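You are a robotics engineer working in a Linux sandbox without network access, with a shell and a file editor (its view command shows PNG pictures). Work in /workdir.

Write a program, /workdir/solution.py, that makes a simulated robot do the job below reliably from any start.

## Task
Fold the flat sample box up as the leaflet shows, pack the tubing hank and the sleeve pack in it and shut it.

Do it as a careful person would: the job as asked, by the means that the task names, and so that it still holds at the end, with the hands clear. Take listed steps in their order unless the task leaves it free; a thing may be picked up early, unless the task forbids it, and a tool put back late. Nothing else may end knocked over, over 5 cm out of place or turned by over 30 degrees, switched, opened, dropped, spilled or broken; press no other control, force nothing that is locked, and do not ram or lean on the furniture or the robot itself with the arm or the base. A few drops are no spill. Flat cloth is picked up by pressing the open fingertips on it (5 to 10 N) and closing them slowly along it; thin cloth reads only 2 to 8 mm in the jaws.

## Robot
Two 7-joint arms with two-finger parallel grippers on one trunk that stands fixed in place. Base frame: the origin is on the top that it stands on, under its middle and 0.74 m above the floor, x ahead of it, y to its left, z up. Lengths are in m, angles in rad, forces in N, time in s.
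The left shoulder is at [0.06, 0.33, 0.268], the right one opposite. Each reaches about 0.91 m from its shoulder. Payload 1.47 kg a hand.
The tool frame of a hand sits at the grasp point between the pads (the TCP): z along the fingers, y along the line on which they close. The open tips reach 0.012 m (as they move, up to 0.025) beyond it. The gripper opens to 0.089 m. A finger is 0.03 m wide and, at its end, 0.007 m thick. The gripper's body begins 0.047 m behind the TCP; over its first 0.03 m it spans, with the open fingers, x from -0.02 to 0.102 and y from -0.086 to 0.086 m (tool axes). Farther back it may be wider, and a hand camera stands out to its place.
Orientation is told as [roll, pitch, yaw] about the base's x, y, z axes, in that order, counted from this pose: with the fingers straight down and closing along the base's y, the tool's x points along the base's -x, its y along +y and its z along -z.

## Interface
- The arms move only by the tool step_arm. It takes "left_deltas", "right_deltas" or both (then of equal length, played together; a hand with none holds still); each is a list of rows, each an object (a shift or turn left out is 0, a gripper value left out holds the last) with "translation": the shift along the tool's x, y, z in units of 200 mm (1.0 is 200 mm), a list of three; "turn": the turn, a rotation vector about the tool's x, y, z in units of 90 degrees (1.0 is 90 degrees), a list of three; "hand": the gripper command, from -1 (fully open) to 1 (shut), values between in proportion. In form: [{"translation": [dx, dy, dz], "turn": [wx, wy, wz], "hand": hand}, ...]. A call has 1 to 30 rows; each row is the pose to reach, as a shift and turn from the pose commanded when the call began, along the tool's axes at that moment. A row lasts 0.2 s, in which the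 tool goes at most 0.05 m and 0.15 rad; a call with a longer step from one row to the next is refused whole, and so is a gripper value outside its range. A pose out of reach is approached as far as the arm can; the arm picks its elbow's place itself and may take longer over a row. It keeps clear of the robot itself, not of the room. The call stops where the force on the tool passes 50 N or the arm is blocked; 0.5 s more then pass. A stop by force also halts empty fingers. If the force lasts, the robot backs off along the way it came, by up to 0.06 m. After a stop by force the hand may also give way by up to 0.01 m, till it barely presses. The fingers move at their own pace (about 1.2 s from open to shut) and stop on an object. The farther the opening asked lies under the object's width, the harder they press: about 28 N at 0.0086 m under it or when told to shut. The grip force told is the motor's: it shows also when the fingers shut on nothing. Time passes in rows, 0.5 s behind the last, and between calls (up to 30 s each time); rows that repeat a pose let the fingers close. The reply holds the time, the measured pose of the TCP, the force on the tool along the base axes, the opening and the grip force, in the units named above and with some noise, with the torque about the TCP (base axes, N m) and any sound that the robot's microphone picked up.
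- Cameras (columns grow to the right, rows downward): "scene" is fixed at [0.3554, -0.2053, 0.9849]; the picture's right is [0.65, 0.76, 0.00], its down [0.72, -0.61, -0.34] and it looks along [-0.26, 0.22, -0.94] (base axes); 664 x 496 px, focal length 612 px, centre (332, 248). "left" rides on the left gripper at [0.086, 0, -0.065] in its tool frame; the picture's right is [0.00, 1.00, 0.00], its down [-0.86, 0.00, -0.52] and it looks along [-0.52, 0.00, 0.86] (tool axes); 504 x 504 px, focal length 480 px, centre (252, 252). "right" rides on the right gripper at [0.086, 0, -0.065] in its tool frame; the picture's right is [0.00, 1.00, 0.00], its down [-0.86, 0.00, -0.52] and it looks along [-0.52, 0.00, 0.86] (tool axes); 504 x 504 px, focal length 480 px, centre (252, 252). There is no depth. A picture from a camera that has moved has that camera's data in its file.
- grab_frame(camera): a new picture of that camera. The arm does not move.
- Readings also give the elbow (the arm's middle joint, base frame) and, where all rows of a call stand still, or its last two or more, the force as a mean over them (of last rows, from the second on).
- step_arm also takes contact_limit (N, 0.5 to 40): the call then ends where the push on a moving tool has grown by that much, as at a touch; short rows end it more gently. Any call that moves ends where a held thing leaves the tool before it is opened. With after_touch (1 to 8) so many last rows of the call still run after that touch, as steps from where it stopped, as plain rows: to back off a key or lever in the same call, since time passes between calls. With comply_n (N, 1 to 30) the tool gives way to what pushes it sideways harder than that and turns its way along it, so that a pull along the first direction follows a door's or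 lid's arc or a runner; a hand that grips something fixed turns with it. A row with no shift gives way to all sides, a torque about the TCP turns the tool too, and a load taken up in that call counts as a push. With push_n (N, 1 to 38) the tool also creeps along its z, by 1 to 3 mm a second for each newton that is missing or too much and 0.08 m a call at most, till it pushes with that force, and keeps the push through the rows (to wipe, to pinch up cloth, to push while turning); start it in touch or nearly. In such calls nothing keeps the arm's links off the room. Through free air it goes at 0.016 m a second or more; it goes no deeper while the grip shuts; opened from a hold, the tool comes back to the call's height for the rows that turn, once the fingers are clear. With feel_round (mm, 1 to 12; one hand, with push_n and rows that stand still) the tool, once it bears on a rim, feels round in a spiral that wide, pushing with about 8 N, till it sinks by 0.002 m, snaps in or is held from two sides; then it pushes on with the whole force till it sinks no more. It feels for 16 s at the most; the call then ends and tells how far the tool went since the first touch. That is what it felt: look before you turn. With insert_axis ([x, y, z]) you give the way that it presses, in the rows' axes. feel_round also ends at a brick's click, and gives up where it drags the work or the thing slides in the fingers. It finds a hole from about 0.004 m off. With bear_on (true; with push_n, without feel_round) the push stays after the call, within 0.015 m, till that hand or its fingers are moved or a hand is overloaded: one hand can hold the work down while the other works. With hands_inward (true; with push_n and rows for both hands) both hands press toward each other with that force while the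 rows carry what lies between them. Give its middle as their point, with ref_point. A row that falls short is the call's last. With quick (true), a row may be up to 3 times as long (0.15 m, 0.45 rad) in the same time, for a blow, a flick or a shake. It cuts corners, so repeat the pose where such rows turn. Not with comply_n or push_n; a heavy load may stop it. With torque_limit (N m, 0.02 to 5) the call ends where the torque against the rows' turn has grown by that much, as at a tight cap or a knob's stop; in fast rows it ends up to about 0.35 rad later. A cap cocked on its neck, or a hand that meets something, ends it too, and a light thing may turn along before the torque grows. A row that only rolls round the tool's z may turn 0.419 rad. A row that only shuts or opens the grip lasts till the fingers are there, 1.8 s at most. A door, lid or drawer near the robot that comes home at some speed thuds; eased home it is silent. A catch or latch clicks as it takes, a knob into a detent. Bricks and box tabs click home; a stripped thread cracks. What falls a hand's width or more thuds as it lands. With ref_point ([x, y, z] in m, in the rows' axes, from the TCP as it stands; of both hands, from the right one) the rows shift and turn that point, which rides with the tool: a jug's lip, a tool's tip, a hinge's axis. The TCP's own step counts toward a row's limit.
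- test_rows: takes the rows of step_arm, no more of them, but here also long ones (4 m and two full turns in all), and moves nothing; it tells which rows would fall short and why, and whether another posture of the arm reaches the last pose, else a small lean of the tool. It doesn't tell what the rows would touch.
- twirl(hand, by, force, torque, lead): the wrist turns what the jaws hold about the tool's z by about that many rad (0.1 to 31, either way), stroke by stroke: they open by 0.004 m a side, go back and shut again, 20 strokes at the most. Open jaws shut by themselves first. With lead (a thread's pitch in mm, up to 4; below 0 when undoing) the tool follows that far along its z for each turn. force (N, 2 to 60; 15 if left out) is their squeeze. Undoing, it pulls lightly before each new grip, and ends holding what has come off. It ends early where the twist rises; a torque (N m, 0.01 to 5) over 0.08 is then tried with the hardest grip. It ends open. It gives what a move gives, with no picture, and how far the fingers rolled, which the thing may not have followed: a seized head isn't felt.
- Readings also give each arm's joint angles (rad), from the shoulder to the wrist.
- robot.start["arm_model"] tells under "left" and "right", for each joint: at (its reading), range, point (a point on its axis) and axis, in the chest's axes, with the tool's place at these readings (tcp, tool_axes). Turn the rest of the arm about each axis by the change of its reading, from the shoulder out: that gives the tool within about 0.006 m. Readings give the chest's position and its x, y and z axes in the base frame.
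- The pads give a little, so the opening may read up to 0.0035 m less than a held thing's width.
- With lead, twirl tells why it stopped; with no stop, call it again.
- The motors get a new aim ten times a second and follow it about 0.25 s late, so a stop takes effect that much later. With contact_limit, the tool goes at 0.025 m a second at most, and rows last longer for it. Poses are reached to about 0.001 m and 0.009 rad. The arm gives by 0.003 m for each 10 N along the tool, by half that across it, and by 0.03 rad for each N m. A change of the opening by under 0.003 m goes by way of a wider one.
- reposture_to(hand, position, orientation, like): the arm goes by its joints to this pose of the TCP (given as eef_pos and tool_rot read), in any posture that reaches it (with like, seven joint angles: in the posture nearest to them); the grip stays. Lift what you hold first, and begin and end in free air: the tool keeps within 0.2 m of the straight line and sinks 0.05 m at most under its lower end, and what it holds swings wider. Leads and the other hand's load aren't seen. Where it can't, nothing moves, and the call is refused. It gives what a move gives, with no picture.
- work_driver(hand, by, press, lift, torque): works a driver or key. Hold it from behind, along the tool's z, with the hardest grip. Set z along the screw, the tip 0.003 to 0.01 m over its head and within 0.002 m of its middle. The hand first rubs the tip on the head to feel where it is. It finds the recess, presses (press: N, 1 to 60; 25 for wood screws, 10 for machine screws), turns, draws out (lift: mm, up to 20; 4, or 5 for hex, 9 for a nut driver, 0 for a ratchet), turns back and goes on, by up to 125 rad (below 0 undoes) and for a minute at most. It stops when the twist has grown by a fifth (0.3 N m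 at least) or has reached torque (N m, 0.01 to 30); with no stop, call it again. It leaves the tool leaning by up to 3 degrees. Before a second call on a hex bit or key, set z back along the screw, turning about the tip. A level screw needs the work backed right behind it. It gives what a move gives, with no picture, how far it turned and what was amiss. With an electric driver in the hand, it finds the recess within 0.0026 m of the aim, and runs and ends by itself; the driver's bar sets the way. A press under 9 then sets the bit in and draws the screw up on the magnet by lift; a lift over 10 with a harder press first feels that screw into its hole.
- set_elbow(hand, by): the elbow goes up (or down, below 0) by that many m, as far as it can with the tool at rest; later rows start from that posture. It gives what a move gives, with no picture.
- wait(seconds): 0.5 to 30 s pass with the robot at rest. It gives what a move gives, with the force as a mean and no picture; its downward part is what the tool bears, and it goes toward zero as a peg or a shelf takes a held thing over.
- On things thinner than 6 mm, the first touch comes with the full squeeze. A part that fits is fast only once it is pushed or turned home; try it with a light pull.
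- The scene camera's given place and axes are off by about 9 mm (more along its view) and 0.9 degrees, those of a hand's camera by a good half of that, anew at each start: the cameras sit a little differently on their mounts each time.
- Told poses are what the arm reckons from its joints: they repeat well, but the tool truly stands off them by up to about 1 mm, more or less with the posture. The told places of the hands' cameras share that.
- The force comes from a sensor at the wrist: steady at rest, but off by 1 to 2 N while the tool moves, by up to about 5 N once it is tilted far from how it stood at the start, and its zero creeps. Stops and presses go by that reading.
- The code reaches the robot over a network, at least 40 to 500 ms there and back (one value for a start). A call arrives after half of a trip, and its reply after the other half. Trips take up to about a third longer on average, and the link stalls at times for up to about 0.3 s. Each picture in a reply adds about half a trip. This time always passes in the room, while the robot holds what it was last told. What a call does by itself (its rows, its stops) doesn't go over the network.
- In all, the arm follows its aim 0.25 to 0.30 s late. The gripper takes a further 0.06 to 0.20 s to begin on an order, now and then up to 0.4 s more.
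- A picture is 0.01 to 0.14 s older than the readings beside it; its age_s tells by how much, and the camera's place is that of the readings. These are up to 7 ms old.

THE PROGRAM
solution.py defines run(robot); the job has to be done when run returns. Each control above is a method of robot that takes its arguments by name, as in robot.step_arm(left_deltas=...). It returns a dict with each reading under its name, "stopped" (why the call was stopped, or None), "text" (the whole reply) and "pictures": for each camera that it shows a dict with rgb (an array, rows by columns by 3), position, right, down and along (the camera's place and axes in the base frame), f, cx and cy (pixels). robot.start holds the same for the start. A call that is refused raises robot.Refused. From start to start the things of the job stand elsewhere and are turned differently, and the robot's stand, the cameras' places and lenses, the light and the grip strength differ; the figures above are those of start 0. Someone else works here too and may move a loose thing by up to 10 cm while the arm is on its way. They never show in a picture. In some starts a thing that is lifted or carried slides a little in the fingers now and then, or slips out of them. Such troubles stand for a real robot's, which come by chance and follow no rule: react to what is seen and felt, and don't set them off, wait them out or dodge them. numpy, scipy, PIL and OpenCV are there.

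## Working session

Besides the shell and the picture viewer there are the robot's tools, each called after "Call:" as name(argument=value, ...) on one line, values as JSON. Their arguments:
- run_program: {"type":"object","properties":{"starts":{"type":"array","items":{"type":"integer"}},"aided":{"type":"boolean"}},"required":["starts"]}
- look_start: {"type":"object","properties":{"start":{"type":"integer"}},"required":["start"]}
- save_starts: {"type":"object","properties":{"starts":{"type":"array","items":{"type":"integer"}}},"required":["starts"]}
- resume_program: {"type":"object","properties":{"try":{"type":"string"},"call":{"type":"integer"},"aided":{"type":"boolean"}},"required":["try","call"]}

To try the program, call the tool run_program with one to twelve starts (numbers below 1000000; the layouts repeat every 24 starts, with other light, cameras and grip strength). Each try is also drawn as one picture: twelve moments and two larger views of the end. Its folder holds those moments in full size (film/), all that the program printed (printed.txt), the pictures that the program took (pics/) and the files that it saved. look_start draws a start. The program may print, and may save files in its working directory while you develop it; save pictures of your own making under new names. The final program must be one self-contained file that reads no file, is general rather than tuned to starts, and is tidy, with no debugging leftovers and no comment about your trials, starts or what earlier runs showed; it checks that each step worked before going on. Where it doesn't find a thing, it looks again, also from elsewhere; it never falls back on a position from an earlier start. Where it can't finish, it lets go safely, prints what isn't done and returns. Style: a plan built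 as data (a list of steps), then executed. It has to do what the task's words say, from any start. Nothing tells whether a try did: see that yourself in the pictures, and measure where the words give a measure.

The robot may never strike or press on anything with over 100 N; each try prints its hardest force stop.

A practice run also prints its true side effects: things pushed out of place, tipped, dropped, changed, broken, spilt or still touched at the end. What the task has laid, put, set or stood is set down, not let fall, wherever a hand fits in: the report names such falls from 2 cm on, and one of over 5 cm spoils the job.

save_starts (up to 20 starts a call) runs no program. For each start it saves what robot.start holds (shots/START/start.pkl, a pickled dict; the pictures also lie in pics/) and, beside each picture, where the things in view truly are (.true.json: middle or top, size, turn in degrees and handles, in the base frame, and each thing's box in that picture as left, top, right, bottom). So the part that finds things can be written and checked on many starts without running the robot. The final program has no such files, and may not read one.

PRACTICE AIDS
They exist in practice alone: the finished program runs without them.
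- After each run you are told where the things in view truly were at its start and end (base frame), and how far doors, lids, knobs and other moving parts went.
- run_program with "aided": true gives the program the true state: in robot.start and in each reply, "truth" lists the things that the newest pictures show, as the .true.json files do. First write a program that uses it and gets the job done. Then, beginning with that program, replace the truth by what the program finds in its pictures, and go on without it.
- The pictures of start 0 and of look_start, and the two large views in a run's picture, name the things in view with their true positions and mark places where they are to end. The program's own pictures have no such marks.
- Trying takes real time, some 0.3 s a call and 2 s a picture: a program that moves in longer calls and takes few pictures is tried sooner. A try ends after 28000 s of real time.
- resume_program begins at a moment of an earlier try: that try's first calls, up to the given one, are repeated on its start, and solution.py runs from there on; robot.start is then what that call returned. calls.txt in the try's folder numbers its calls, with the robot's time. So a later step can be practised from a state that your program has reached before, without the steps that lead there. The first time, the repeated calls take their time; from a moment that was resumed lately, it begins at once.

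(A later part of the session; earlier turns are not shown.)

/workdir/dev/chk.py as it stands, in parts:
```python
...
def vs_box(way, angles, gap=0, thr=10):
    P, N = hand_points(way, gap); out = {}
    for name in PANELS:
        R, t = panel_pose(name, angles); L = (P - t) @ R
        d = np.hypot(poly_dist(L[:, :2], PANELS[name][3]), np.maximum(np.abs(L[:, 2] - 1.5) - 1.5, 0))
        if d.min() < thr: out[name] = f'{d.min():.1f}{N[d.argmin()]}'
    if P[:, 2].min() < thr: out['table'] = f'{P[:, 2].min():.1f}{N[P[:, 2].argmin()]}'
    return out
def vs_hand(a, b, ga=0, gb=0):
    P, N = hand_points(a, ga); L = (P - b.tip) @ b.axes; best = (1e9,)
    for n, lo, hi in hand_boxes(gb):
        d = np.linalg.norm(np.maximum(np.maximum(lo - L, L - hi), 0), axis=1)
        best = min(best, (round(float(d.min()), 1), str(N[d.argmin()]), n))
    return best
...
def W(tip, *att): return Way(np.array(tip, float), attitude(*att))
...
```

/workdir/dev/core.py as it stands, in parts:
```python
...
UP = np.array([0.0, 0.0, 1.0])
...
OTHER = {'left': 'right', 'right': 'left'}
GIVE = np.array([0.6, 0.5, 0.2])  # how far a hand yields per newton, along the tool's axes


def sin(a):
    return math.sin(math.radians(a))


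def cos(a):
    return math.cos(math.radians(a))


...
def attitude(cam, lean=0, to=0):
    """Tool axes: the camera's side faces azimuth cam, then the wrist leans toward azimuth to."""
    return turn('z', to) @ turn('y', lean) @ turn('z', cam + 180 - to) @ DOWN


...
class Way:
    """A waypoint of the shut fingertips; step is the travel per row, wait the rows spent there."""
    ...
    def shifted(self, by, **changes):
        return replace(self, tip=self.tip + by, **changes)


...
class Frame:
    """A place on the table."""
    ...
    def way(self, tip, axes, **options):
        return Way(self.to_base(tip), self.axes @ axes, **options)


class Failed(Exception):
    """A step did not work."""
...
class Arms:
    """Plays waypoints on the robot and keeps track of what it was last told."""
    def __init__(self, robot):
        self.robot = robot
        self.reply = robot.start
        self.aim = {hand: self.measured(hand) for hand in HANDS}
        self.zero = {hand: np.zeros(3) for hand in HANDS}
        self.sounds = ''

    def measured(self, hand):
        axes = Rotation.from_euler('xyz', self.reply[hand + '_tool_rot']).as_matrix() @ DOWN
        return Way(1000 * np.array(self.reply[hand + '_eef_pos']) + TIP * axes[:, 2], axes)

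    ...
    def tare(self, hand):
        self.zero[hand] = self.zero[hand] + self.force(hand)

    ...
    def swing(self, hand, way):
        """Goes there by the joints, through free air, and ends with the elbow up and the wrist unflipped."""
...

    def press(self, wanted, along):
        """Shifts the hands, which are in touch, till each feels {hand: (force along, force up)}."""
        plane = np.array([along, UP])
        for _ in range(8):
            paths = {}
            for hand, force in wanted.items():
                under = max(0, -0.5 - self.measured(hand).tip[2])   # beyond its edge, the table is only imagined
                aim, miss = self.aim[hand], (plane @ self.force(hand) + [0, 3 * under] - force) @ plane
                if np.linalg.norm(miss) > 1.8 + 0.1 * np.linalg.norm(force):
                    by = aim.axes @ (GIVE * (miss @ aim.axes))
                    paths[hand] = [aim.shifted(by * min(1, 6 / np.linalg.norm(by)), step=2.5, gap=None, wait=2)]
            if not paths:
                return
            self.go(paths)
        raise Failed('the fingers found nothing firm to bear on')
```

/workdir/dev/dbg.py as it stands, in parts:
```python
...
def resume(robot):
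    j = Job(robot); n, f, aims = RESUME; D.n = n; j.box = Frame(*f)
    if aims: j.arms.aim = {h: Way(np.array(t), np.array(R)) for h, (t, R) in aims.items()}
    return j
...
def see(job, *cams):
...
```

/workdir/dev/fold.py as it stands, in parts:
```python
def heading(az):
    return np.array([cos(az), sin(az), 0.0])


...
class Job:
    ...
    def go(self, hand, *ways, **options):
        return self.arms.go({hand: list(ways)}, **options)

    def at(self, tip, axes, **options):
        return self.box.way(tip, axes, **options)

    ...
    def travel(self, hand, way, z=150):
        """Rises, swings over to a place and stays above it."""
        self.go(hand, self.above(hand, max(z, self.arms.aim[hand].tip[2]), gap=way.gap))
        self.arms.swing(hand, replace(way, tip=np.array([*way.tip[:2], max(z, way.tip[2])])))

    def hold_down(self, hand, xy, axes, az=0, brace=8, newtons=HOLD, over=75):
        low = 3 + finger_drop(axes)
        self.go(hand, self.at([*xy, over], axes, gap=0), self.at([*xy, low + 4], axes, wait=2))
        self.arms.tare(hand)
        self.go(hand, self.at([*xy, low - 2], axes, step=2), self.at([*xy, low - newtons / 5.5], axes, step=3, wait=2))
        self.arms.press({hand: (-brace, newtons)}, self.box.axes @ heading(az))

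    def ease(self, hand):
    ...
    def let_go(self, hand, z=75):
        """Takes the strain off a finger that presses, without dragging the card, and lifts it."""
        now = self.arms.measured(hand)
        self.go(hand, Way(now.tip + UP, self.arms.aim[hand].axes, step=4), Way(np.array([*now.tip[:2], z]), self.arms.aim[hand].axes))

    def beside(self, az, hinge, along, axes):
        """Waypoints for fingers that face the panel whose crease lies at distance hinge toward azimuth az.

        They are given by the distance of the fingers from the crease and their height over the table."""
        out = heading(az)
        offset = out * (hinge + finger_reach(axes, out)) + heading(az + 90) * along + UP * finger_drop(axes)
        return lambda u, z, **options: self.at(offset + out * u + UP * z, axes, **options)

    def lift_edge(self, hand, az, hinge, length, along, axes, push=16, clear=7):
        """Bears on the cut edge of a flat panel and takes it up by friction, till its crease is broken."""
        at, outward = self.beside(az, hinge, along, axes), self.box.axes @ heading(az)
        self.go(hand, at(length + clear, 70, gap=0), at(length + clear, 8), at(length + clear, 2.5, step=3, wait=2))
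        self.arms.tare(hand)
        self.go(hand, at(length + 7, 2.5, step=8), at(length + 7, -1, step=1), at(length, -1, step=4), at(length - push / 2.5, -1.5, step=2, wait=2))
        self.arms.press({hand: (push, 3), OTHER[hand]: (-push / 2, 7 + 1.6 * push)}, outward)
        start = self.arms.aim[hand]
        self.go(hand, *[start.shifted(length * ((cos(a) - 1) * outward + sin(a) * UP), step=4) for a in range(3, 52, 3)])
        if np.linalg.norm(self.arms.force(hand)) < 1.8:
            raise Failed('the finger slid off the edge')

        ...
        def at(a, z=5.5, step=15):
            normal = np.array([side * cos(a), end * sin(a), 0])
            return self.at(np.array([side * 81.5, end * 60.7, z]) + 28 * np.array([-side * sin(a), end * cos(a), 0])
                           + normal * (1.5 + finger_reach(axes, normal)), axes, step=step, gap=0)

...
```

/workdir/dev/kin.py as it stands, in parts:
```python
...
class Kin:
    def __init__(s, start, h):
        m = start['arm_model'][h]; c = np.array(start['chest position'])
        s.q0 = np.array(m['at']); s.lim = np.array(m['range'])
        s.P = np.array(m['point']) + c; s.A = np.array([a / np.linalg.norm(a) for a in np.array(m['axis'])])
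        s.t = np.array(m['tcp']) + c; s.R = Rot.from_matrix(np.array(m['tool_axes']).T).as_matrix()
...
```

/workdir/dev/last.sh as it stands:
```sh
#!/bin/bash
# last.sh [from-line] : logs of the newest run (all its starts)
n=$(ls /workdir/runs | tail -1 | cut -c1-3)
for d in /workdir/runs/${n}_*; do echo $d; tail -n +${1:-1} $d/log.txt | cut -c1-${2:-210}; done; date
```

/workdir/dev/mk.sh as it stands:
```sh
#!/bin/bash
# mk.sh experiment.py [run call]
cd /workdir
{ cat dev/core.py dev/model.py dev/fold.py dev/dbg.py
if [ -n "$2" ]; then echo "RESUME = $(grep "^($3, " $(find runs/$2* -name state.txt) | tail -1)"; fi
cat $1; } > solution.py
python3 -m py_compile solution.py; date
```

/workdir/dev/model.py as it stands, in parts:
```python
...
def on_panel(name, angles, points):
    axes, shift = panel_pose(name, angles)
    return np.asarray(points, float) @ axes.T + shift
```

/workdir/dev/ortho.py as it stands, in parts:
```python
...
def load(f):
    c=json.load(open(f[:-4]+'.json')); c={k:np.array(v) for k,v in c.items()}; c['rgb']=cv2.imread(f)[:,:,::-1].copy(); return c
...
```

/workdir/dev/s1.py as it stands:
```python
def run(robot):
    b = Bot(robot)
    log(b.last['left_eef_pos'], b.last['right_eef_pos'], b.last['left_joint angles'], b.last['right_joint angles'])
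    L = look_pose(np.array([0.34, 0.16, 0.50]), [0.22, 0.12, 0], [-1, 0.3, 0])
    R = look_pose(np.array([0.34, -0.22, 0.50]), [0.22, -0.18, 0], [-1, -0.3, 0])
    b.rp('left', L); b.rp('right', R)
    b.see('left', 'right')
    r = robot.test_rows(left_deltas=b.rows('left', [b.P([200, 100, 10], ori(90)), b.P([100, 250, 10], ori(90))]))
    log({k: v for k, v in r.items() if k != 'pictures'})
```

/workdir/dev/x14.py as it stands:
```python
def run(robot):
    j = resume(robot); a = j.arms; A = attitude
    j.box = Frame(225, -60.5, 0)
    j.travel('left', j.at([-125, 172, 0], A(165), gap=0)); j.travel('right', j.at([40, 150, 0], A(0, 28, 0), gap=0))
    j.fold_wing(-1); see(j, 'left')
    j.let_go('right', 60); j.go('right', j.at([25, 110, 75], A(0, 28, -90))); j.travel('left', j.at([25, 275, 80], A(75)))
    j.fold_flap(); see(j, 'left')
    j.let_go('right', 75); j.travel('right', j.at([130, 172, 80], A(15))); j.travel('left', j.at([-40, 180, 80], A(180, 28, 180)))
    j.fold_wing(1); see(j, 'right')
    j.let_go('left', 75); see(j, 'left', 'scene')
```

```bash
cd /workdir && python3 - <<'E'
import pickle
s=open('dev/core.py').read()
old=s[s.index("    def press(self"):]
new='''    def give(self, hand):
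        """The matrix by which the fingertips yield to a force, in the arm's present posture."""
        model, tool = self.models[hand], self.aim[hand].axes
        tip = self.measured(hand).tip / 1000 - self.reply['chest position']
        axes, shift, levers = np.eye(3), np.zeros(3), []
        for point, axis, by in zip(model['point'], model['axis'], np.subtract(self.reply[hand + '_joint angles'], model['at'])):
            levers.append(np.cross(axes @ axis, tip - axes @ point - shift))
            bend = Rotation.from_rotvec(np.multiply(axis, by)).as_matrix()
            axes, shift = axes @ bend, shift + axes @ (point - bend @ point)
        return JOINT_GIVE * np.transpose(levers) @ levers + tool @ TOOL_GIVE @ tool.T

    def press(self, wanted):
        """Shifts the hands, which are in touch or nearly, till each feels its force: {hand: force}."""
        for _ in range(8):
            paths = {}
            for hand, force in wanted.items():
                under = max(0, -0.5 - self.measured(hand).tip[2])   # beyond its edge, the table is only imagined
                miss = self.force(hand) + 3 * under * UP - force
                if np.linalg.norm(miss) > 1.8 + 0.08 * np.linalg.norm(force):
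                    by = self.give(hand) @ miss
                    paths[hand] = [self.aim[hand].shifted(by * min(0.9, 12 / np.linalg.norm(by)), step=3, gap=None, wait=2)]
            if not paths:
                return
            self.go(paths)
        raise Failed('the fingers found nothing firm to bear on')
'''
s=s.replace(old,new)
s=s.replace("GIVE = np.array([0.6, 0.5, 0.2])  # how far a hand yields per newton, along the tool's axes\n","JOINT_GIVE = 1.3                    # mrad per newton metre\nTOOL_GIVE = np.diag([0.1, 0.18, 0.22])   # mm per newton\n")
s=s.replace("        self.reply = robot.start\n","        self.reply = robot.start\n        self.models = robot.start.get('arm_model') or MODELS\n")
open('dev/core.py','w').write(s)
s=open('dev/fold.py').read()
s=s.replace("""        self.go(hand, self.at([*xy, low - 2], axes, step=2), self.at([*xy, low - newtons / 5.5], axes, step=3, wait=2))
        self.arms.press({hand: (-brace, newtons)}, self.box.axes @ heading(az))
""","""        self.go(hand, self.at([*xy, low - 3], axes, step=2, wait=1))
        self.arms.press({hand: newtons * UP - brace * self.box.axes @ heading(az)})
""")
s=s.replace("""at(length, -1, step=4), at(length - push / 2.5, -1.5, step=2, wait=2))
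        self.arms.press({hand: (push, 3), OTHER[hand]: (-push / 2, 7 + 1.6 * push)}, outward)""","""at(length + 2, -1, step=4), at(length - 2, -1, step=2, wait=2))
        self.arms.press({hand: push * outward + 3 * UP, OTHER[hand]: (7 + 1.6 * push) * UP - push / 2 * outward})""")
open('dev/fold.py','w').write(s)
S=pickle.load(open('shots/3/start.pkl','rb'))
M={h:{k:S['arm_model'][h][k] for k in('point','axis','at')} for h in('left','right')}
open('dev/dbg.py','a').write('MODELS = '+repr(M)+'\n')
print([k for k in S if k not in('pictures',)], S['chest position'])
E
sh dev/mk.sh dev/x14.py 058 145; grep -c . solution.py
```

```text
['stopped', 'text', 'time', 'left_eef_pos', 'left_tool_rot', 'left_force', 'left_wrist_torque', 'left_finger_gap', 'left_grip_force', 'left_joint angles', 'left_elbow', 'right_eef_pos', 'right_tool_rot', 'right_force', 'right_wrist_torque', 'right_finger_gap', 'right_grip_force', 'right_joint angles', 'right_elbow', 'chest position', 'chest axes', 'arm_model'] [-0.0002, 0.0, 0.268]
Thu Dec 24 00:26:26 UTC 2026
402
```

Call:
resume_program(try="runs/058_start3", call=145, aided=true)

```text
start 3: the program ran to its end; ended at 438 s after 57 calls; force stops 0; side effects: none; picture: runs/061_start3/film.png
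truly, at the start (base frame, m): flat sample box middle [0.197, -0.048, 0.002], turned 94.0 degrees; tubing hank middle [0.203, -0.279, 0.009], turned -18.0 degrees; flat sample box inside top [0.195, -0.048, 0.003], turned 94.0 degrees; sleeve pack middle [0.032, 0.187, 0.013], turned 43.0 degrees; flat sample box right front ear middle [0.276, 0.058, 0.002], turned to -0.0 degrees (shut 90.0, open 0.0); flat sample box inner wall middle [0.326, -0.04, 0.002], turned to 0.0 degrees (shut 90.0, open 0.0); flat sample box wall top middle [0.304, -0.041, 0.002], turned to -0.0 degrees (shut 90.0, open 0.0); flat sample box front wall middle [0.281, -0.043, 0.002], turned to -0.0 degrees (shut 90.0, open 0.0); flat sample box right side middle [0.191, 0.053, 0.002], turned to 0.0 degrees (shut 90.0, open 0.0); flat sample box left front ear middle [0.288, -0.144, 0.002], turned to -0.0 degrees (shut 90.0, open 0.0); flat sample box right back ear middle [0.108, 0.047, 0.002], turned to 0.0 degrees (shut 90.0, open 0.0); flat sample box left side middle [0.203, -0.149, 0.002], turned to 0.0 degrees (shut 90.0, open 0.0); flat sample box back wall middle [0.113, -0.053, 0.002], turned to -0.0 degrees (shut 90.0, open 0.0); flat sample box left back ear middle [0.121, -0.154, 0.002], turned to 0.0 degrees (shut 90.0, open 0.0)
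truly, at the end (base frame, m): flat sample box middle [0.225, -0.059, 0.002], turned 0.0 degrees; tubing hank middle [0.203, -0.279, 0.009], turned -18.0 degrees; flat sample box inside top [0.225, -0.058, 0.003], turned 0.0 degrees; flat sample box left lid wing middle [0.147, 0.105, 0.016], turned to 89.8 degrees (shut 90.0, open 0.0); flat sample box right lid wing middle [0.301, 0.106, 0.016], turned to 87.3 degrees (shut 90.0, open 0.0); flat sample box lid flap middle [0.223, 0.161, 0.017], turned to 92.7 degrees (shut 90.0, open 0.0); flat sample box lid middle [0.224, 0.103, 0.002], turned to 0.1 degrees (shut 90.0, open 0.0); flat sample box back wall middle [0.224, 0.024, 0.002], turned to -0.1 degrees (shut 90.0, open 0.0); flat sample box right back ear middle [0.285, 0.006, 0.021], turned to 78.3 degrees (shut 90.0, open 0.0); flat sample box right side middle [0.307, -0.059, 0.021], turned to 88.7 degrees (shut 90.0, open 0.0); flat sample box wall top middle [0.226, -0.12, 0.041], turned to 86.4 degrees (shut 90.0, open 0.0); flat sample box inner wall middle [0.226, -0.117, 0.022], turned to 92.5 degrees (shut 90.0, open 0.0); flat sample box front wall middle [0.226, -0.124, 0.021], turned to 89.2 degrees (shut 90.0, open 0.0); yellow probe sleeve middle [0.252, 0.449, 0.007], turned -90.0 degrees; green probe sleeve middle [0.156, 0.456, 0.007], turned -90.0 degrees; blue probe sleeve middle [0.3, 0.476, 0.007], turned -90.0 degrees
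truly, parts that move: flat sample box right front ear turns from 90 (shut) to 0 (open) degrees: -0 at the start, -0 to -0 on the way, -0 at the end; flat sample box inner wall turns from 90 (shut) to 0 (open) degrees: 0 at the start, 0 to 92.6 on the way, 92.5 at the end; flat sample box wall top turns from 90 (shut) to 0 (open) degrees: -0 at the start, -0 to 86.4 on the way, 86.4 at the end; flat sample box front wall turns from 90 (shut) to 0 (open) degrees: -0 at the start, -0 to 89.2 on the way, 89.2 at the end; flat sample box right side turns from 90 (shut) to 0 (open) degrees: 0 at the start, 0 to 88.7 on the way, 88.7 at the end; flat sample box left front ear turns from 90 (shut) to 0 (open) degrees: -0 at the start, -0 to -0 on the way, -0 at the end; flat sample box right back ear turns from 90 (shut) to 0 (open) degrees: 0 at the start, 0 to 78.4 on the way, 78.3 at the end; flat sample box left side turns from 90 (shut) to 0 (open) degrees: 0 at the start, 0 to 88.7 on the way, 88.7 at the end
```

```bash
cd /workdir && sh dev/last.sh 5 200
```

```text
/workdir/runs/061_start3
#150 317s | r [26.4 171.8 14.2] e[0.4 -0.2 -0. ] F[0.3 0. -0.5] g0.0
#151 319s | r [26.4 171.9 10.1] e[0.4 -0.1 2.9] F[-1.4 -1.3 4.9] g0.0
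#152 321s | r [26.4 172.1 9.6] e[7.4 4.2 11.2] F[3.4 -0.8 19.7] g0.0
#153 323s | r [26.4 172.1 9.1] e[13.5 7.8 18.3] F[7.3 -0.5 30.5] g0.0
#154 325s | l [-130.4 172.  2.7] e[0.3 -0. 0.2] F[0.2 -0.1 -0.5] g0.0
#155 328s | l [-123.3 171.3 0. ] e[-1.6 -0.7 1. ] F[-7.9 0.3 4.2] g0.0
#156 330s | l [-123. 171.4 0.1] e[-3. -0.1 0.4] F[-13.3 -1. 1.8] g0.0
#157 331s | l [-123. 171.3 0.1] e[-3.5 0.3 0.4] F[-18.1 0.4 3.2] g0.0
#158 335s | l [-111.2 171.2 24.8] e[-2.8 0.2 1.8] F[-13.5 4. 9.2] g0.0
#159 337s | r [26.5 172.2 9.5] e[6.8 3.9 9.6] F[4.3 -0.5 15.7] g0.0
#160 344s | l [-68.9 171.4 10. ] e[0.3 -0.6 1.2] F[-3.1 0.1 2.5] g0.0
#161 345s | l [-68.9 171.4 9.9] e[0.3 -0.6 1.1] F[-2.8 0.2 2.7] g0.0
#162 348s | l [-123.9 172.2 69.7] e[-0.3 0.2 -0.3] F[-0.4 -0.1 -0.2] g0.0
#163 SEE BW=0 FLAP=0 FW=89 IW=93 LBE=79 LID=0 LS=89 LW=90 RBE=78 RS=89 RW=0 WT=86 box=([0.0, 0.0, 2.0], 0, 0)
#164 350s | r [26.2 172.2 59.9] e[-0.2 -0.1 -0.1] F[-1.1 -0.1 0.4] g0.0
#165 352s | r [25.1 109.6 75.2] e[0.1 -0.4 0.2] F[-0.8 0.2 0.6] g0.0
#166 353s | l [-124.3 171.9 150.5] e[-0.6 -0.1 0.5] F[-0.5 0.3 0.2] g0.0
#167 359s | l [25.1 274.6 149.9] e[0. 0. 0.] F[-0.2 0. -0.2] g0.0 q[28 -52 3 166 3 66 103]
#168 360s | r [24.9 130.1 10. ] e[-0.1 0.1 -0.1] F[-0.4 0.2 0.3] g0.0
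#169 362s | r [25. 129.6 5. ] e[-0. -0.4 1.9] F[-1.3 -1.3 3.7] g0.0
#170 364s | r [25. 129.7 3.5] e[4.9 2.4 11.1] F[2.7 -5.2 25.3] g0.0
#171 366s | r [25. 129.8 3.4] e[4.6 2.9 13.6] F[0.6 -7.5 32.6] g0.0
#172 368s | l [25.4 276.3 2.9] e[0.4 1.2 0.4] F[-0.2 -0. 0.1] g0.0
#173 371s | l [25.1 268.3 0. ] e[0.1 2.1 1. ] F[0.5 4.7 4.4] g0.0
#174 373s | l [25. 267.6 0. ] e[-3.1 5.3 -1.3] F[-1.6 12.7 4. ] g0.0
#175 374s | l [25. 267.5 0.1] e[-3.3 6. -1.6] F[-0.3 12.9 0.9] g0.0
#176 376s | l [25. 267.4 0.1] e[-3.3 6.6 -1.3] F[-0.5 17. 4.8] g0.0
#177 380s | l [25.2 254.1 26.1] e[-3.1 4.6 1. ] F[-5.2 11.5 9.6] g0.0
#178 382s | r [25.1 129.8 3.7] e[2.3 1.5 7.1] F[-0.4 -4.4 18.4] g0.0
#179 388s | l [25. 215.2 11.6] e[0. 1.5 0.7] F[-0.2 2.4 2.7] g0.0
#180 391s | l [25.1 213. 7.5] e[0.1 0.8 1.1] F[-0.7 1.1 2.8] g0.0
#181 393s | l [25. 269.1 69.9] e[-0. 1. -0.1] F[-0.2 -0.1 -0.4] g0.0
#182 SEE BW=0 FLAP=93 FW=89 IW=92 LBE=79 LID=0 LS=89 LW=90 RBE=78 RS=89 RW=0 WT=86 box=([0.0, 0.0, 2.0], 0, 0)
#183 395s | r [24.6 129. 74.5] e[-0.4 -1. -0.5] F[-0.1 0. 0.4] g0.0
#184 396s | r [25.3 129.5 150.4] e[0.3 -0.5 0.4] F[-0.1 -0.2 0.4] g0.0
#185 398s | r [130.4 171.8 149.8] e[0. 0. 0.] F[0. -0.2 0.3] g0.0 q[54 15 3 107 -1 58 42]
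#186 400s | l [24.9 268.7 149.6] e[-0.1 0.6 -0.4] F[0.2 -0.1 -0.5] g0.0
#187 404s | l [-39.5 180.2 149.7] e[0. 0. 0.] F[0.9 1.1 -0.3] g0.0 q[66 -57 22 172 -11 58 -96]
#188 407s | l [-26.5 172.2 14.4] e[-0.5 0.2 0.2] F[0.8 0.4 -1. ] g0.0
#189 409s | l [-26.7 171.4 9.5] e[-0.7 -0.6 2.2] F[-0.2 3.4 8. ] g0.0
#190 411s | l [-26.5 171.5 9.2] e[-2.2 -8.2 10.5] F[-6.6 -1. 30.7] g0.0
#191 413s | r [130.7 172.3 2.3] e[0.1 0.3 -0.2] F[-0.2 -0.3 0.2] g0.0
#192 416s | r [123.6 172.8 0.3] e[2. 0.8 1.3] F[3.4 -0.1 1.1] g0.0
#193 418s | r [123.2 172.9 0.5] e[11.5 -0.2 5.5] F[14.2 -1.6 3.9] g0.0
#194 423s | r [111.7 172.7 25.3] e[11.1 -0.5 7. ] F[13.1 -3.7 8.6] g0.0
#195 424s | l [-27.5 172. 9.4] e[-2.1 -3.7 5.5] F[-3.1 1. 16.3] g0.0
#196 431s | r [71.2 172.7 12.4] e[1.3 0.7 1.9] F[2.7 -0.1 3. ] g0.0
#197 433s | r [70.6 172.6 11. ] e[1.4 0.6 2.2] F[2.3 0.1 3.1] g0.0
#198 435s | r [123.5 172.4 70.1] e[-0.1 0.4 0.1] F[-0.1 0.2 -0.6] g0.0
#199 SEE BW=0 FLAP=93 IW=92 LBE=79 LID=0 LS=89 LW=90 RBE=78 RS=89 RW=87 WT=86 box=([0.0, 0.0, 2.0], 0, 0)
#200 437s | l [-28.2 171.9 75.2] e[-0.8 0.1 0.2] F[0.2 0.2 0.2] g0.0
#202 SEE BW=0 FLAP=93 FW=89 IW=92 LBE=79 LID=0 LS=89 LW=90 RBE=78 RS=89 RW=87 WT=86 box=([0.0, 2.0, 2.0], 0, 0)
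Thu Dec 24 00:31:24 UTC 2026
```

```bash
cd /workdir
python3 - <<'E'
exec(open('/workdir/dev/chk.py').read())
A=attitude
ang={'right side':89,'left side':89,'right front ear':90,'left front ear':90,'right back ear':90,'left back ear':90,'front wall':89,'wall top':86,'inner wall':93,'right wing':87,'left wing':90,'flap':93}
B=Frame(225,-60,0)
def wr(h,w):
    x=B.way(w.tip,w.axes); p=x.tip-271*x.axes[:,2]; return round(np.linalg.norm(p-[60,330*(1 if h=='left' else -1),268]))
hold=W([25,-25,11],-80,30,-80); print('hold',wr('right',hold))
for lid in (0,20,30,35,40):
    a=dict(ang,**{'back wall':90,'lid':lid}); p=on_panel('lid',a,[-20,203,0]); push=W(p+[0,15.5,0],90)
    print(lid,vs_box(hold,a),vs_hand(hold,push),vs_box(push,a))
print()
stop=W([35,-84,12],-90,18,-90); print('stop',wr('right',stop))
for lid in (0,20,40,60,75,90):
    a=dict(ang,**{'back wall':88,'lid':lid}); R=A(90,lid/3,90); p=on_panel('lid',a,[-10,188,0]); push=Way(p+15.5*R[:,0],R)
    print(lid,vs_box(stop,a),vs_hand(stop,push),vs_box(push,a),wr('left',push))
E
```

```text
hold 242
0 {'floor': '0.3pad', 'front wall': '4.1pad', 'wall top': '1.7widen', 'inner wall': '0.0pad', 'right front ear': '5.2pad', 'table': '3.3pad'} (96.6, 'blackbox', 'pad') {'lid': '0.0pad', 'flap': '1.7pad'}
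20 {'floor': '0.3pad', 'front wall': '4.1pad', 'wall top': '1.7widen', 'inner wall': '0.0pad', 'right front ear': '5.2pad', 'table': '3.3pad'} (62.9, 'blackbox', 'pad') {'lid': '0.0pad', 'flap': '7.0pad'}
30 {'floor': '0.3pad', 'front wall': '4.1pad', 'wall top': '1.7widen', 'inner wall': '0.0pad', 'flap': '0.3blackbox', 'right front ear': '5.2pad', 'table': '3.3pad'} (47.4, 'blackbox', 'pad') {'lid': '0.0pad', 'flap': '9.6pad'}
35 {'floor': '0.3pad', 'front wall': '4.1pad', 'wall top': '1.7widen', 'inner wall': '0.0pad', 'flap': '1.0blackbox', 'right front ear': '5.2pad', 'table': '3.3pad'} (40.7, 'blackbox', 'pad') {'lid': '0.0pad'}
40 {'floor': '0.3pad', 'front wall': '4.1pad', 'wall top': '1.7widen', 'inner wall': '0.0pad', 'lid': '8.9blackbox', 'flap': '1.8blackbox', 'right front ear': '5.2pad', 'table': '3.3pad'} (34.6, 'blackbox', 'pad') {'lid': '0.0pad'}

stop 225
0 {'front wall': '3.5pad', 'right front ear': '7.1pad', 'table': '7.2pad'} (115.9, 'blackbox', 'blackbox') {'lid': '0.0pad', 'flap': '0.6pad'} 365
20 {'front wall': '3.5pad', 'right front ear': '7.1pad', 'table': '7.2pad'} (101.4, 'blackbox', 'blackbox') {'lid': '0.0pad'} 361
40 {'front wall': '3.5pad', 'right front ear': '7.1pad', 'table': '7.2pad'} (78.0, 'blackbox', 'pad') {'lid': '0.0pad'} 351
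60 {'front wall': '3.5pad', 'right front ear': '7.1pad', 'table': '7.2pad'} (66.3, 'blackbox', 'pad') {'lid': '0.0pad'} 335
75 {'front wall': '3.5pad', 'right front ear': '7.1pad', 'table': '7.2pad'} (61.4, 'blackbox', 'blackbox') {'lid': '0.0pad'} 320
90 {'front wall': '3.5pad', 'right front ear': '7.1pad', 'table': '7.2pad'} (59.6, 'blackbox', 'blackbox') {'lid': '0.0pad'} 303
```

```bash
cd /workdir && cat >> dev/fold.py <<'E'

    def raise_back_wall(self):
        axes, length = attitude(75), 158.5
        self.hold_down('right', (20, -8), attitude(-90, 20, -90), 90, 3, 20)
        at = self.beside(90, 64, -10, axes)
        self.go('left', at(length + 8, 70, gap=0), at(length + 8, 8), at(length + 8, 2.5, step=3, wait=2))
        self.arms.tare('left')
        self.go('left', at(length + 8, -1, step=1), at(length + 2, -1, step=4), at(length - 2, -1, step=2, wait=2))
        outward = self.box.axes @ heading(90)
        self.arms.press({'left': 8 * outward + 2 * UP})
        start = self.arms.aim['left']
        self.go('left', *[start.shifted(length * ((cos(a) - 1) * outward + sin(a) * UP), step=8) for a in range(3, 43, 3)])
        see(self, 'right')  # DEV
        self.go('left', *[at(length * cos(a) - 2, length * sin(a) - (a - 35) / 2.5, step=15) for a in range(46, 91, 4)], at(-6, 135, wait=2))
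        see(self, 'right')  # DEV
        self.go('left', *[at(length * cos(a), length * sin(a) - 20, step=20) for a in range(80, 29, -10)], at(165, 70))
E
cat > dev/x15.py <<'E'
def run(robot):
    j = resume(robot); a = j.arms; A = attitude
    j.box = Frame(225, -59.5, 0)
    j.travel('left', j.at([-10, 250, 0], A(75), gap=0)); j.travel('right', j.at([20, -8, 0], A(-90, 20, -90), gap=0))
    j.raise_back_wall()
    j.let_go('right', 75); see(j, 'right')
    R = A(-90, 15, -90); p = np.array([30, -58 - 15.5 * cos(15), 44 - 15.5 * sin(15)])
    j.go('right', j.at(p + 30 * UP, R), j.at(p + 4 * UP, R, wait=2)); a.tare('right'); j.go('right', j.at(p - 2 * UP, R, step=2, wait=1))
    a.press({'right': 25 * UP - 5 * heading(90)})
    at = j.beside(90, 64, -10, A(75)); length = 158.5
    j.go('left', *[at(length * cos(t), length * sin(t) - 20, step=15) for t in range(30, 91, 10)]); see(j, 'right')
    def push(lid, s=95, bw=88, **o):
        R = A(90, lid / 3, 90); q = on_panel('lid', {'back wall': bw, 'lid': lid}, [-10, 103 + s, 0]); return j.at(q + 15.5 * R[:, 0], R, **o)
    j.go('left', *[push(t, step=8) for t in range(0, 41, 5)]); see(j, 'right')
    j.go('left', *[push(t, step=8) for t in range(45, 66, 5)]); see(j, 'right')
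    j.go('left', *[push(t, step=3) for t in range(70, 81, 5)]); see(j, 'right')
    j.go('left', *[push(t, step=2, wait=1) for t in (85, 90, 91)]); see(j, 'right')
    j.let_go('right', 90); j.let_go('left', 120); see(j, 'right', 'scene')
E
sh dev/mk.sh dev/x15.py 061 202
```

```text
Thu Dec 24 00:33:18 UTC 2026
```

Call:
resume_program(try="runs/061_start3", call=202, aided=true)

```text
start 3: the program ran to its end; ended at 507 s after 35 calls; force stops 0; side effects: none; picture: runs/062_start3/film.png
truly, at the start (base frame, m): flat sample box middle [0.197, -0.048, 0.002], turned 94.0 degrees; tubing hank middle [0.203, -0.279, 0.009], turned -18.0 degrees; flat sample box inside top [0.195, -0.048, 0.003], turned 94.0 degrees; sleeve pack middle [0.032, 0.187, 0.013], turned 43.0 degrees; flat sample box right front ear middle [0.276, 0.058, 0.002], turned to -0.0 degrees (shut 90.0, open 0.0); flat sample box inner wall middle [0.326, -0.04, 0.002], turned to 0.0 degrees (shut 90.0, open 0.0); flat sample box wall top middle [0.304, -0.041, 0.002], turned to -0.0 degrees (shut 90.0, open 0.0); flat sample box front wall middle [0.281, -0.043, 0.002], turned to -0.0 degrees (shut 90.0, open 0.0); flat sample box right side middle [0.191, 0.053, 0.002], turned to 0.0 degrees (shut 90.0, open 0.0); flat sample box left front ear middle [0.288, -0.144, 0.002], turned to -0.0 degrees (shut 90.0, open 0.0); flat sample box right back ear middle [0.108, 0.047, 0.002], turned to 0.0 degrees (shut 90.0, open 0.0); flat sample box left side middle [0.203, -0.149, 0.002], turned to 0.0 degrees (shut 90.0, open 0.0); flat sample box back wall middle [0.113, -0.053, 0.002], turned to -0.0 degrees (shut 90.0, open 0.0); flat sample box left back ear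 middle [0.121, -0.154, 0.002], turned to 0.0 degrees (shut 90.0, open 0.0)
truly, at the end (base frame, m): flat sample box middle [0.225, -0.058, 0.002], turned 1.0 degrees; flat sample box inside top [0.225, -0.056, 0.003], turned 1.0 degrees; sleeve pack middle [0.032, 0.187, 0.013], turned 43.0 degrees; flat sample box wall top middle [0.226, -0.119, 0.041], turned to 86.5 degrees (shut 90.0, open 0.0); flat sample box front wall middle [0.226, -0.122, 0.021], turned to 89.2 degrees (shut 90.0, open 0.0); flat sample box inner wall middle [0.226, -0.115, 0.022], turned to 92.5 degrees (shut 90.0, open 0.0); flat sample box right side middle [0.307, -0.057, 0.021], turned to 88.8 degrees (shut 90.0, open 0.0); flat sample box left side middle [0.143, -0.059, 0.021], turned to 88.8 degrees (shut 90.0, open 0.0); flat sample box left back ear middle [0.164, 0.006, 0.021], turned to 78.8 degrees (shut 90.0, open 0.0); flat sample box right back ear middle [0.284, 0.008, 0.021], turned to 78.6 degrees (shut 90.0, open 0.0); flat sample box back wall middle [0.224, 0.026, 0.003], turned to 3.4 degrees (shut 90.0, open 0.0); flat sample box lid middle [0.223, 0.104, 0.01], turned to 2.8 degrees (shut 90.0, open 0.0); flat sample box left lid wing middle [0.146, 0.104, 0.025], turned to 89.8 degrees (shut 90.0, open 0.0); flat sample box right lid wing middle [0.3, 0.106, 0.025], turned to 87.3 degrees (shut 90.0, open 0.0); flat sample box lid flap middle [0.222, 0.16, 0.032], turned to 92.8 degrees (shut 90.0, open 0.0); leaflet middle [-0.202, -0.062, 0.133], turned 96.0 degrees
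truly, parts that move: flat sample box right front ear turns from 90 (shut) to 0 (open) degrees: -0 at the start, -0 to -0 on the way, -0 at the end; flat sample box inner wall turns from 90 (shut) to 0 (open) degrees: 0 at the start, 0 to 92.6 on the way, 92.5 at the end; flat sample box wall top turns from 90 (shut) to 0 (open) degrees: -0 at the start, -0 to 86.5 on the way, 86.5 at the end; flat sample box front wall turns from 90 (shut) to 0 (open) degrees: -0 at the start, -0 to 90.7 on the way, 89.2 at the end; flat sample box right side turns from 90 (shut) to 0 (open) degrees: 0 at the start, 0 to 88.8 on the way, 88.8 at the end; flat sample box left front ear turns from 90 (shut) to 0 (open) degrees: -0 at the start, -0 to -0 on the way, -0 at the end; flat sample box right back ear turns from 90 (shut) to 0 (open) degrees: 0 at the start, 0 to 78.6 on the way, 78.6 at the end; flat sample box left side turns from 90 (shut) to 0 (open) degrees: 0 at the start, 0 to 88.8 on the way, 88.8 at the end
```

```bash
cd /workdir && sh dev/last.sh 5 200
```

```text
/workdir/runs/062_start3
#207 449s | r [20.9 -8.1 11.8] e[0.9 -0.1 -0.5] F[0.3 0.1 -0.5] g0.0
#208 451s | r [21. -8.1 7.9] e[1. -0.1 2.6] F[-3.4 -3.4 12.9] g0.0
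#209 453s | r [21. -8.1 7.8] e[3.9 1.8 6. ] F[-0. -3.2 21. ] g0.0
#210 455s | l [9.5 246.6 2.7] e[-0.5 -0.5 0.2] F[-0.1 -0.2 -0.2] g0.0
#211 458s | l [10. 238.4 0.1] e[-0. 1.3 1.1] F[1.3 7. 5.4] g0.0
#212 460s | l [9.8 238.2 0.1] e[-1.8 2.3 -0.5] F[0.6 6.8 1.2] g0.0
#213 466s | l [11.3 194.7 107.3] e[-0.3 -0.4 0.6] F[0.4 -0.4 -0.3] g0.0
#214 SEE BW=3 FLAP=93 FW=89 IW=92 LBE=79 LID=3 LS=89 LW=90 RBE=79 RS=89 RW=87 WT=86 box=([0.0, 0.0, 1.0], 1, 0)
#215 470s | l [9.1 73.8 135.2] e[-0.9 -0.8 0.2] F[0.3 -0.2 -0.1] g0.0
#216 SEE BW=3 FLAP=93 FW=89 IW=92 LBE=79 LID=3 LS=89 LW=90 RBE=79 RS=89 RW=87 WT=86 box=([0.0, 0.0, 1.0], 1, 0)
#217 474s | l [9.2 244.9 69.7] e[-0.8 -0.7 -0.3] F[0.1 -0.4 -0.5] g0.0
#218 476s | r [21.3 -8.3 74. ] e[0.4 -0.4 -1. ] F[-0.1 0. 0.2] g0.0
#219 SEE BW=3 FLAP=93 FW=89 IW=92 LBE=79 LID=3 LS=89 LW=90 RBE=79 RS=89 RW=87 WT=86 box=([0.0, 0.0, 2.0], 1, 0)
#220 478s | r [30.7 -73.3 43.8] e[0.7 -0.3 -0.2] F[0.2 -0.1 -0. ] g0.0
#221 480s | r [31.1 -73.2 39.4] e[1.1 -0.3 1.4] F[-0.6 0.1 3.4] g0.0
#222 482s | r [31.2 -72.1 38.8] e[6. 2.9 9.5] F[-0.1 -1.3 19.9] g0.0
#223 483s | r [30.9 -71.4 38.4] e[6.5 3.3 10.7] F[-0.2 -3.5 25. ] g0.0
#224 487s | l [9.2 79.8 138.9] e[-0.8 -0.9 0.4] F[0.4 -0.1 -0.3] g0.0
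#225 SEE BW=3 FLAP=93 FW=91 IW=92 LBE=79 LID=3 LS=89 LW=90 RBE=79 RS=89 RW=87 WT=86 box=([0.0, 2.0, 2.0], 1, 0)
#226 492s | l [-11.1 23.1 113.9] e[-1.1 -0. 1.2] F[0.4 0.1 0. ] g0.0
#227 SEE BW=3 FLAP=93 FW=91 IW=92 LBE=79 LID=3 LS=89 LW=90 RBE=79 RS=89 RW=87 WT=86 box=([0.0, 2.0, 2.0], 1, 0)
#228 495s | l [-11.7 -4.5 79.4] e[-1.7 -0.3 0.2] F[0.4 0.1 -0.2] g0.0
#229 SEE BW=3 FLAP=93 FW=91 IW=92 LBE=79 LID=3 LS=89 LW=90 RBE=79 RS=89 RW=87 WT=86 box=([0.0, 2.0, 2.0], 1, 0)
#230 498s | l [-11.7 -13.9 55.7] e[-1.7 -0.5 0.9] F[0.4 0.3 0. ] g0.0
#231 SEE BW=3 FLAP=93 FW=91 IW=92 LBE=79 LID=3 LS=89 LW=90 RBE=79 RS=89 RW=87 WT=86 box=([0.0, 2.0, 2.0], 1, 0)
#232 502s | l [-11. -17. 37.1] e[-1. -0.8 1.3] F[0.4 -0. 0.4] g0.0
#233 SEE BW=3 FLAP=93 FW=91 IW=92 LBE=79 LID=3 LS=89 LW=90 RBE=79 RS=89 RW=87 WT=86 box=([0.0, 2.0, 2.0], 1, 0)
#234 504s | r [31.7 -70.7 89.6] e[0.8 0.2 -0.4] F[-0.8 0.3 0.7] g0.0
#235 506s | l [-12.3 -17. 120.9] e[-1.2 -0.1 0.9] F[0.3 0.1 0.1] g0.0
#237 SEE BW=3 FLAP=93 FW=89 IW=92 LBE=79 LID=3 LS=89 LW=90 RBE=79 RS=89 RW=87 WT=86 box=([0.0, 2.0, 2.0], 1, 0)
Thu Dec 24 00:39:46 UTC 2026
```

```bash
cd /workdir && python3 - <<'E'
s=open('dev/fold.py').read()
s=s[:s.index("    def raise_back_wall")]+'''    def on_flap(self, back, lid, up=9, **options):
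        """Jaws round the flap, with the back wall and the lid at those angles."""
        tip = on_panel('lid', {'back wall': back, 'lid': lid}, [25, 220.5, up])
        return self.at(tip, attitude(0, 0.85 * (back + lid), -90), **options)

    def behind_lid(self, back, lid, lean=20, below=25, x=40, **options):
        """Shut fingers against the lid's outside, that far from its front edge."""
        axes, angles = attitude(90, lean, 90), {'back wall': back, 'lid': lid}
        if back + lid + lean < 90:
            corner = on_panel('lid', angles, [x, 222, 0]) + below * axes[:, 2]
        else:
            corner = on_panel('lid', angles, [x, 222 - below, 0])
        return self.at(corner + 15.5 * axes[:, 0], axes, **options)

    def raise_back_wall(self):
        self.hold_down('right', (20, -8), attitude(-90, 20, -90), 90, 0, 20)
        self.go('left', self.on_flap(0, 0, 60, gap=26), self.on_flap(0, 0, step=15))
        self.go('left', self.on_flap(0, 0, gap=0))
        self.go('left', *[self.on_flap(a, 0, step=10) for a in range(4, 49, 4)])
        see(self, 'right')  # DEV
        self.go('left', *[self.on_flap(a, 0, step=15) for a in range(44, 19, -4)])
        self.go('left', self.on_flap(20, 0, gap=26))
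        self.go('left', self.on_flap(20, 0, 55, step=15), self.behind_lid(20, 0, below=-50, gap=0).shifted(self.box.axes @ [0, 0, 10]))
        see(self, 'right')  # DEV
        self.go('left', self.behind_lid(20, 0).shifted(self.box.axes @ [0, 12, 0]), *[self.behind_lid(a, 0, step=15) for a in range(20, 91, 5)],
                self.behind_lid(90, 4, wait=3))
        see(self, 'right')  # DEV
        self.go('left', *[self.behind_lid(a, 0, step=20) for a in range(80, 29, -10)])
'''
open('dev/fold.py','w').write(s)
E
cat > dev/x15.py <<'E'
def run(robot):
    j = resume(robot); a = j.arms; A = attitude
    j.box = Frame(225, -59.5, 0)
    j.travel('left', j.on_flap(0, 0, 60, gap=26)); j.travel('right', j.at([20, -8, 0], A(-90, 20, -90), gap=0))
    j.raise_back_wall()
    j.let_go('right', 75); see(j, 'right')
    R = A(-90, 15, -90); p = np.array([30, -58 - 15.5 * cos(15), 44 - 15.5 * sin(15)])
    j.go('right', j.at(p + 30 * UP, R), j.at(p + 4 * UP, R, wait=2)); a.tare('right'); j.go('right', j.at(p - 2 * UP, R, step=2, wait=1))
    a.press({'right': 25 * UP - 4 * heading(90)})
    j.go('left', *[j.behind_lid(t, 0, x=0, step=15) for t in range(30, 91, 10)]); see(j, 'right')
    def push(lid, **o): return j.behind_lid(88, lid, 20 + lid / 9, 30, 0, **o)
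    j.go('left', *[push(t, step=8) for t in range(5, 41, 5)]); see(j, 'right')
    j.go('left', *[push(t, step=8) for t in range(45, 66, 5)]); see(j, 'right')
    j.go('left', *[push(t, step=3) for t in range(70, 81, 5)]); see(j, 'right')
    j.go('left', *[push(t, step=2, wait=1) for t in (85, 90, 91)]); see(j, 'right')
    j.let_go('right', 90); j.let_go('left', 120); see(j, 'right', 'scene')
E
sh dev/mk.sh dev/x15.py 061 202
```

```text
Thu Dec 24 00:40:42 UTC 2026
```

Call:
resume_program(try="runs/061_start3", call=202, aided=true)

```text
start 3: the program crashed; ended at 439 s after 2 calls; force stops 0; side effects: none; picture: runs/063_start3/film.png
truly, at the start (base frame, m): flat sample box middle [0.197, -0.048, 0.002], turned 94.0 degrees; tubing hank middle [0.203, -0.279, 0.009], turned -18.0 degrees; flat sample box inside top [0.195, -0.048, 0.003], turned 94.0 degrees; sleeve pack middle [0.032, 0.187, 0.013], turned 43.0 degrees; flat sample box right front ear middle [0.276, 0.058, 0.002], turned to -0.0 degrees (shut 90.0, open 0.0); flat sample box inner wall middle [0.326, -0.04, 0.002], turned to 0.0 degrees (shut 90.0, open 0.0); flat sample box wall top middle [0.304, -0.041, 0.002], turned to -0.0 degrees (shut 90.0, open 0.0); flat sample box front wall middle [0.281, -0.043, 0.002], turned to -0.0 degrees (shut 90.0, open 0.0); flat sample box right side middle [0.191, 0.053, 0.002], turned to 0.0 degrees (shut 90.0, open 0.0); flat sample box left front ear middle [0.288, -0.144, 0.002], turned to -0.0 degrees (shut 90.0, open 0.0); flat sample box right back ear middle [0.108, 0.047, 0.002], turned to 0.0 degrees (shut 90.0, open 0.0); flat sample box left side middle [0.203, -0.149, 0.002], turned to 0.0 degrees (shut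 90.0, open 0.0); flat sample box back wall middle [0.113, -0.053, 0.002], turned to -0.0 degrees (shut 90.0, open 0.0); flat sample box left back ear middle [0.121, -0.154, 0.002], turned to 0.0 degrees (shut 90.0, open 0.0)
truly, at the end (base frame, m): flat sample box middle [0.225, -0.059, 0.002], turned 0.0 degrees; tubing hank middle [0.203, -0.279, 0.009], turned -18.0 degrees; flat sample box inside top [0.225, -0.058, 0.003], turned 0.0 degrees; flat sample box right lid wing middle [0.301, 0.106, 0.016], turned to 87.3 degrees (shut 90.0, open 0.0); flat sample box right back ear middle [0.285, 0.006, 0.021], turned to 78.3 degrees (shut 90.0, open 0.0); flat sample box lid flap middle [0.223, 0.161, 0.017], turned to 92.7 degrees (shut 90.0, open 0.0); flat sample box lid middle [0.224, 0.103, 0.002], turned to 0.1 degrees (shut 90.0, open 0.0); flat sample box left lid wing middle [0.147, 0.105, 0.016], turned to 89.8 degrees (shut 90.0, open 0.0); flat sample box back wall middle [0.224, 0.024, 0.002], turned to -0.1 degrees (shut 90.0, open 0.0); flat sample box right side middle [0.307, -0.059, 0.021], turned to 88.7 degrees (shut 90.0, open 0.0); flat sample box wall top middle [0.226, -0.12, 0.041], turned to 86.4 degrees (shut 90.0, open 0.0); flat sample box inner wall middle [0.226, -0.117, 0.022], turned to 92.5 degrees (shut 90.0, open 0.0); flat sample box front wall middle [0.226, -0.124, 0.021], turned to 89.2 degrees (shut 90.0, open 0.0); yellow probe sleeve middle [0.252, 0.449, 0.007], turned -90.0 degrees; blue probe sleeve middle [0.3, 0.476, 0.007], turned -90.0 degrees; green probe sleeve middle [0.156, 0.456, 0.007], turned -90.0 degrees
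truly, parts that move: flat sample box right front ear turns from 90 (shut) to 0 (open) degrees: -0 at the start, -0 to -0 on the way, -0 at the end; flat sample box inner wall turns from 90 (shut) to 0 (open) degrees: 0 at the start, 0 to 92.5 on the way, 92.5 at the end; flat sample box wall top turns from 90 (shut) to 0 (open) degrees: -0 at the start, -0 to 86.4 on the way, 86.4 at the end; flat sample box front wall turns from 90 (shut) to 0 (open) degrees: -0 at the start, -0 to 89.2 on the way, 89.2 at the end; flat sample box right side turns from 90 (shut) to 0 (open) degrees: 0 at the start, 0 to 88.7 on the way, 88.7 at the end; flat sample box left front ear turns from 90 (shut) to 0 (open) degrees: -0 at the start, -0 to -0 on the way, -0 at the end; flat sample box right back ear turns from 90 (shut) to 0 (open) degrees: 0 at the start, 0 to 78.3 on the way, 78.3 at the end; flat sample box left side turns from 90 (shut) to 0 (open) degrees: 0 at the start, 0 to 0 on the way, 0 at the end
Traceback (most recent call last):
  File "solution.py", line 517, in run
    j.travel('left', j.on_flap(0, 0, 60, gap=26)); j.travel('right', j.at([20, -8, 0], A(-90, 20, -90), gap=0))
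    ~~~~~~~~^^^^^^^^^^^^^^^^^^^^^^^^^^^^^^^^^^^^^
  File "solution.py", line 305, in travel
    self.arms.swing(hand, replace(way, tip=np.array([*way.tip[:2], max(z, way.tip[2])])))
    ~~~~~~~~~~~~~~~^^^^^^^^^^^^^^^^^^^^^^^^^^^^^^^^^^^^^^^^^^^^^^^^^^^^^^^^^^^^^^^^^^^^^^
  File "solution.py", line 179, in swing
    self.reply = self.robot.reposture_to(
                 ~~~~~~~~~~~~~~~~~~~~~~~^
Refused: it found no way there; nothing moved
```

```bash
cd /workdir && sh dev/last.sh 7 170
```

```text
/workdir/runs/063_start3
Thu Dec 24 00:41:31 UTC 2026
```

```bash
cd /workdir && python3 - <<'E'
s=open('dev/x15.py').read()
s=s.replace("j.travel('left', j.on_flap(0, 0, 60, gap=26)); j.travel('right', j.at([20, -8, 0], A(-90, 20, -90), gap=0))","j.travel('right', j.at([20, -8, 0], A(-90, 20, -90), gap=0)); j.travel('left', j.on_flap(0, 0, 60, gap=26))")
open('dev/x15.py','w').write(s)
E
sh dev/mk.sh dev/x15.py 061 202
```

```text
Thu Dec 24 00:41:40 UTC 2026
```

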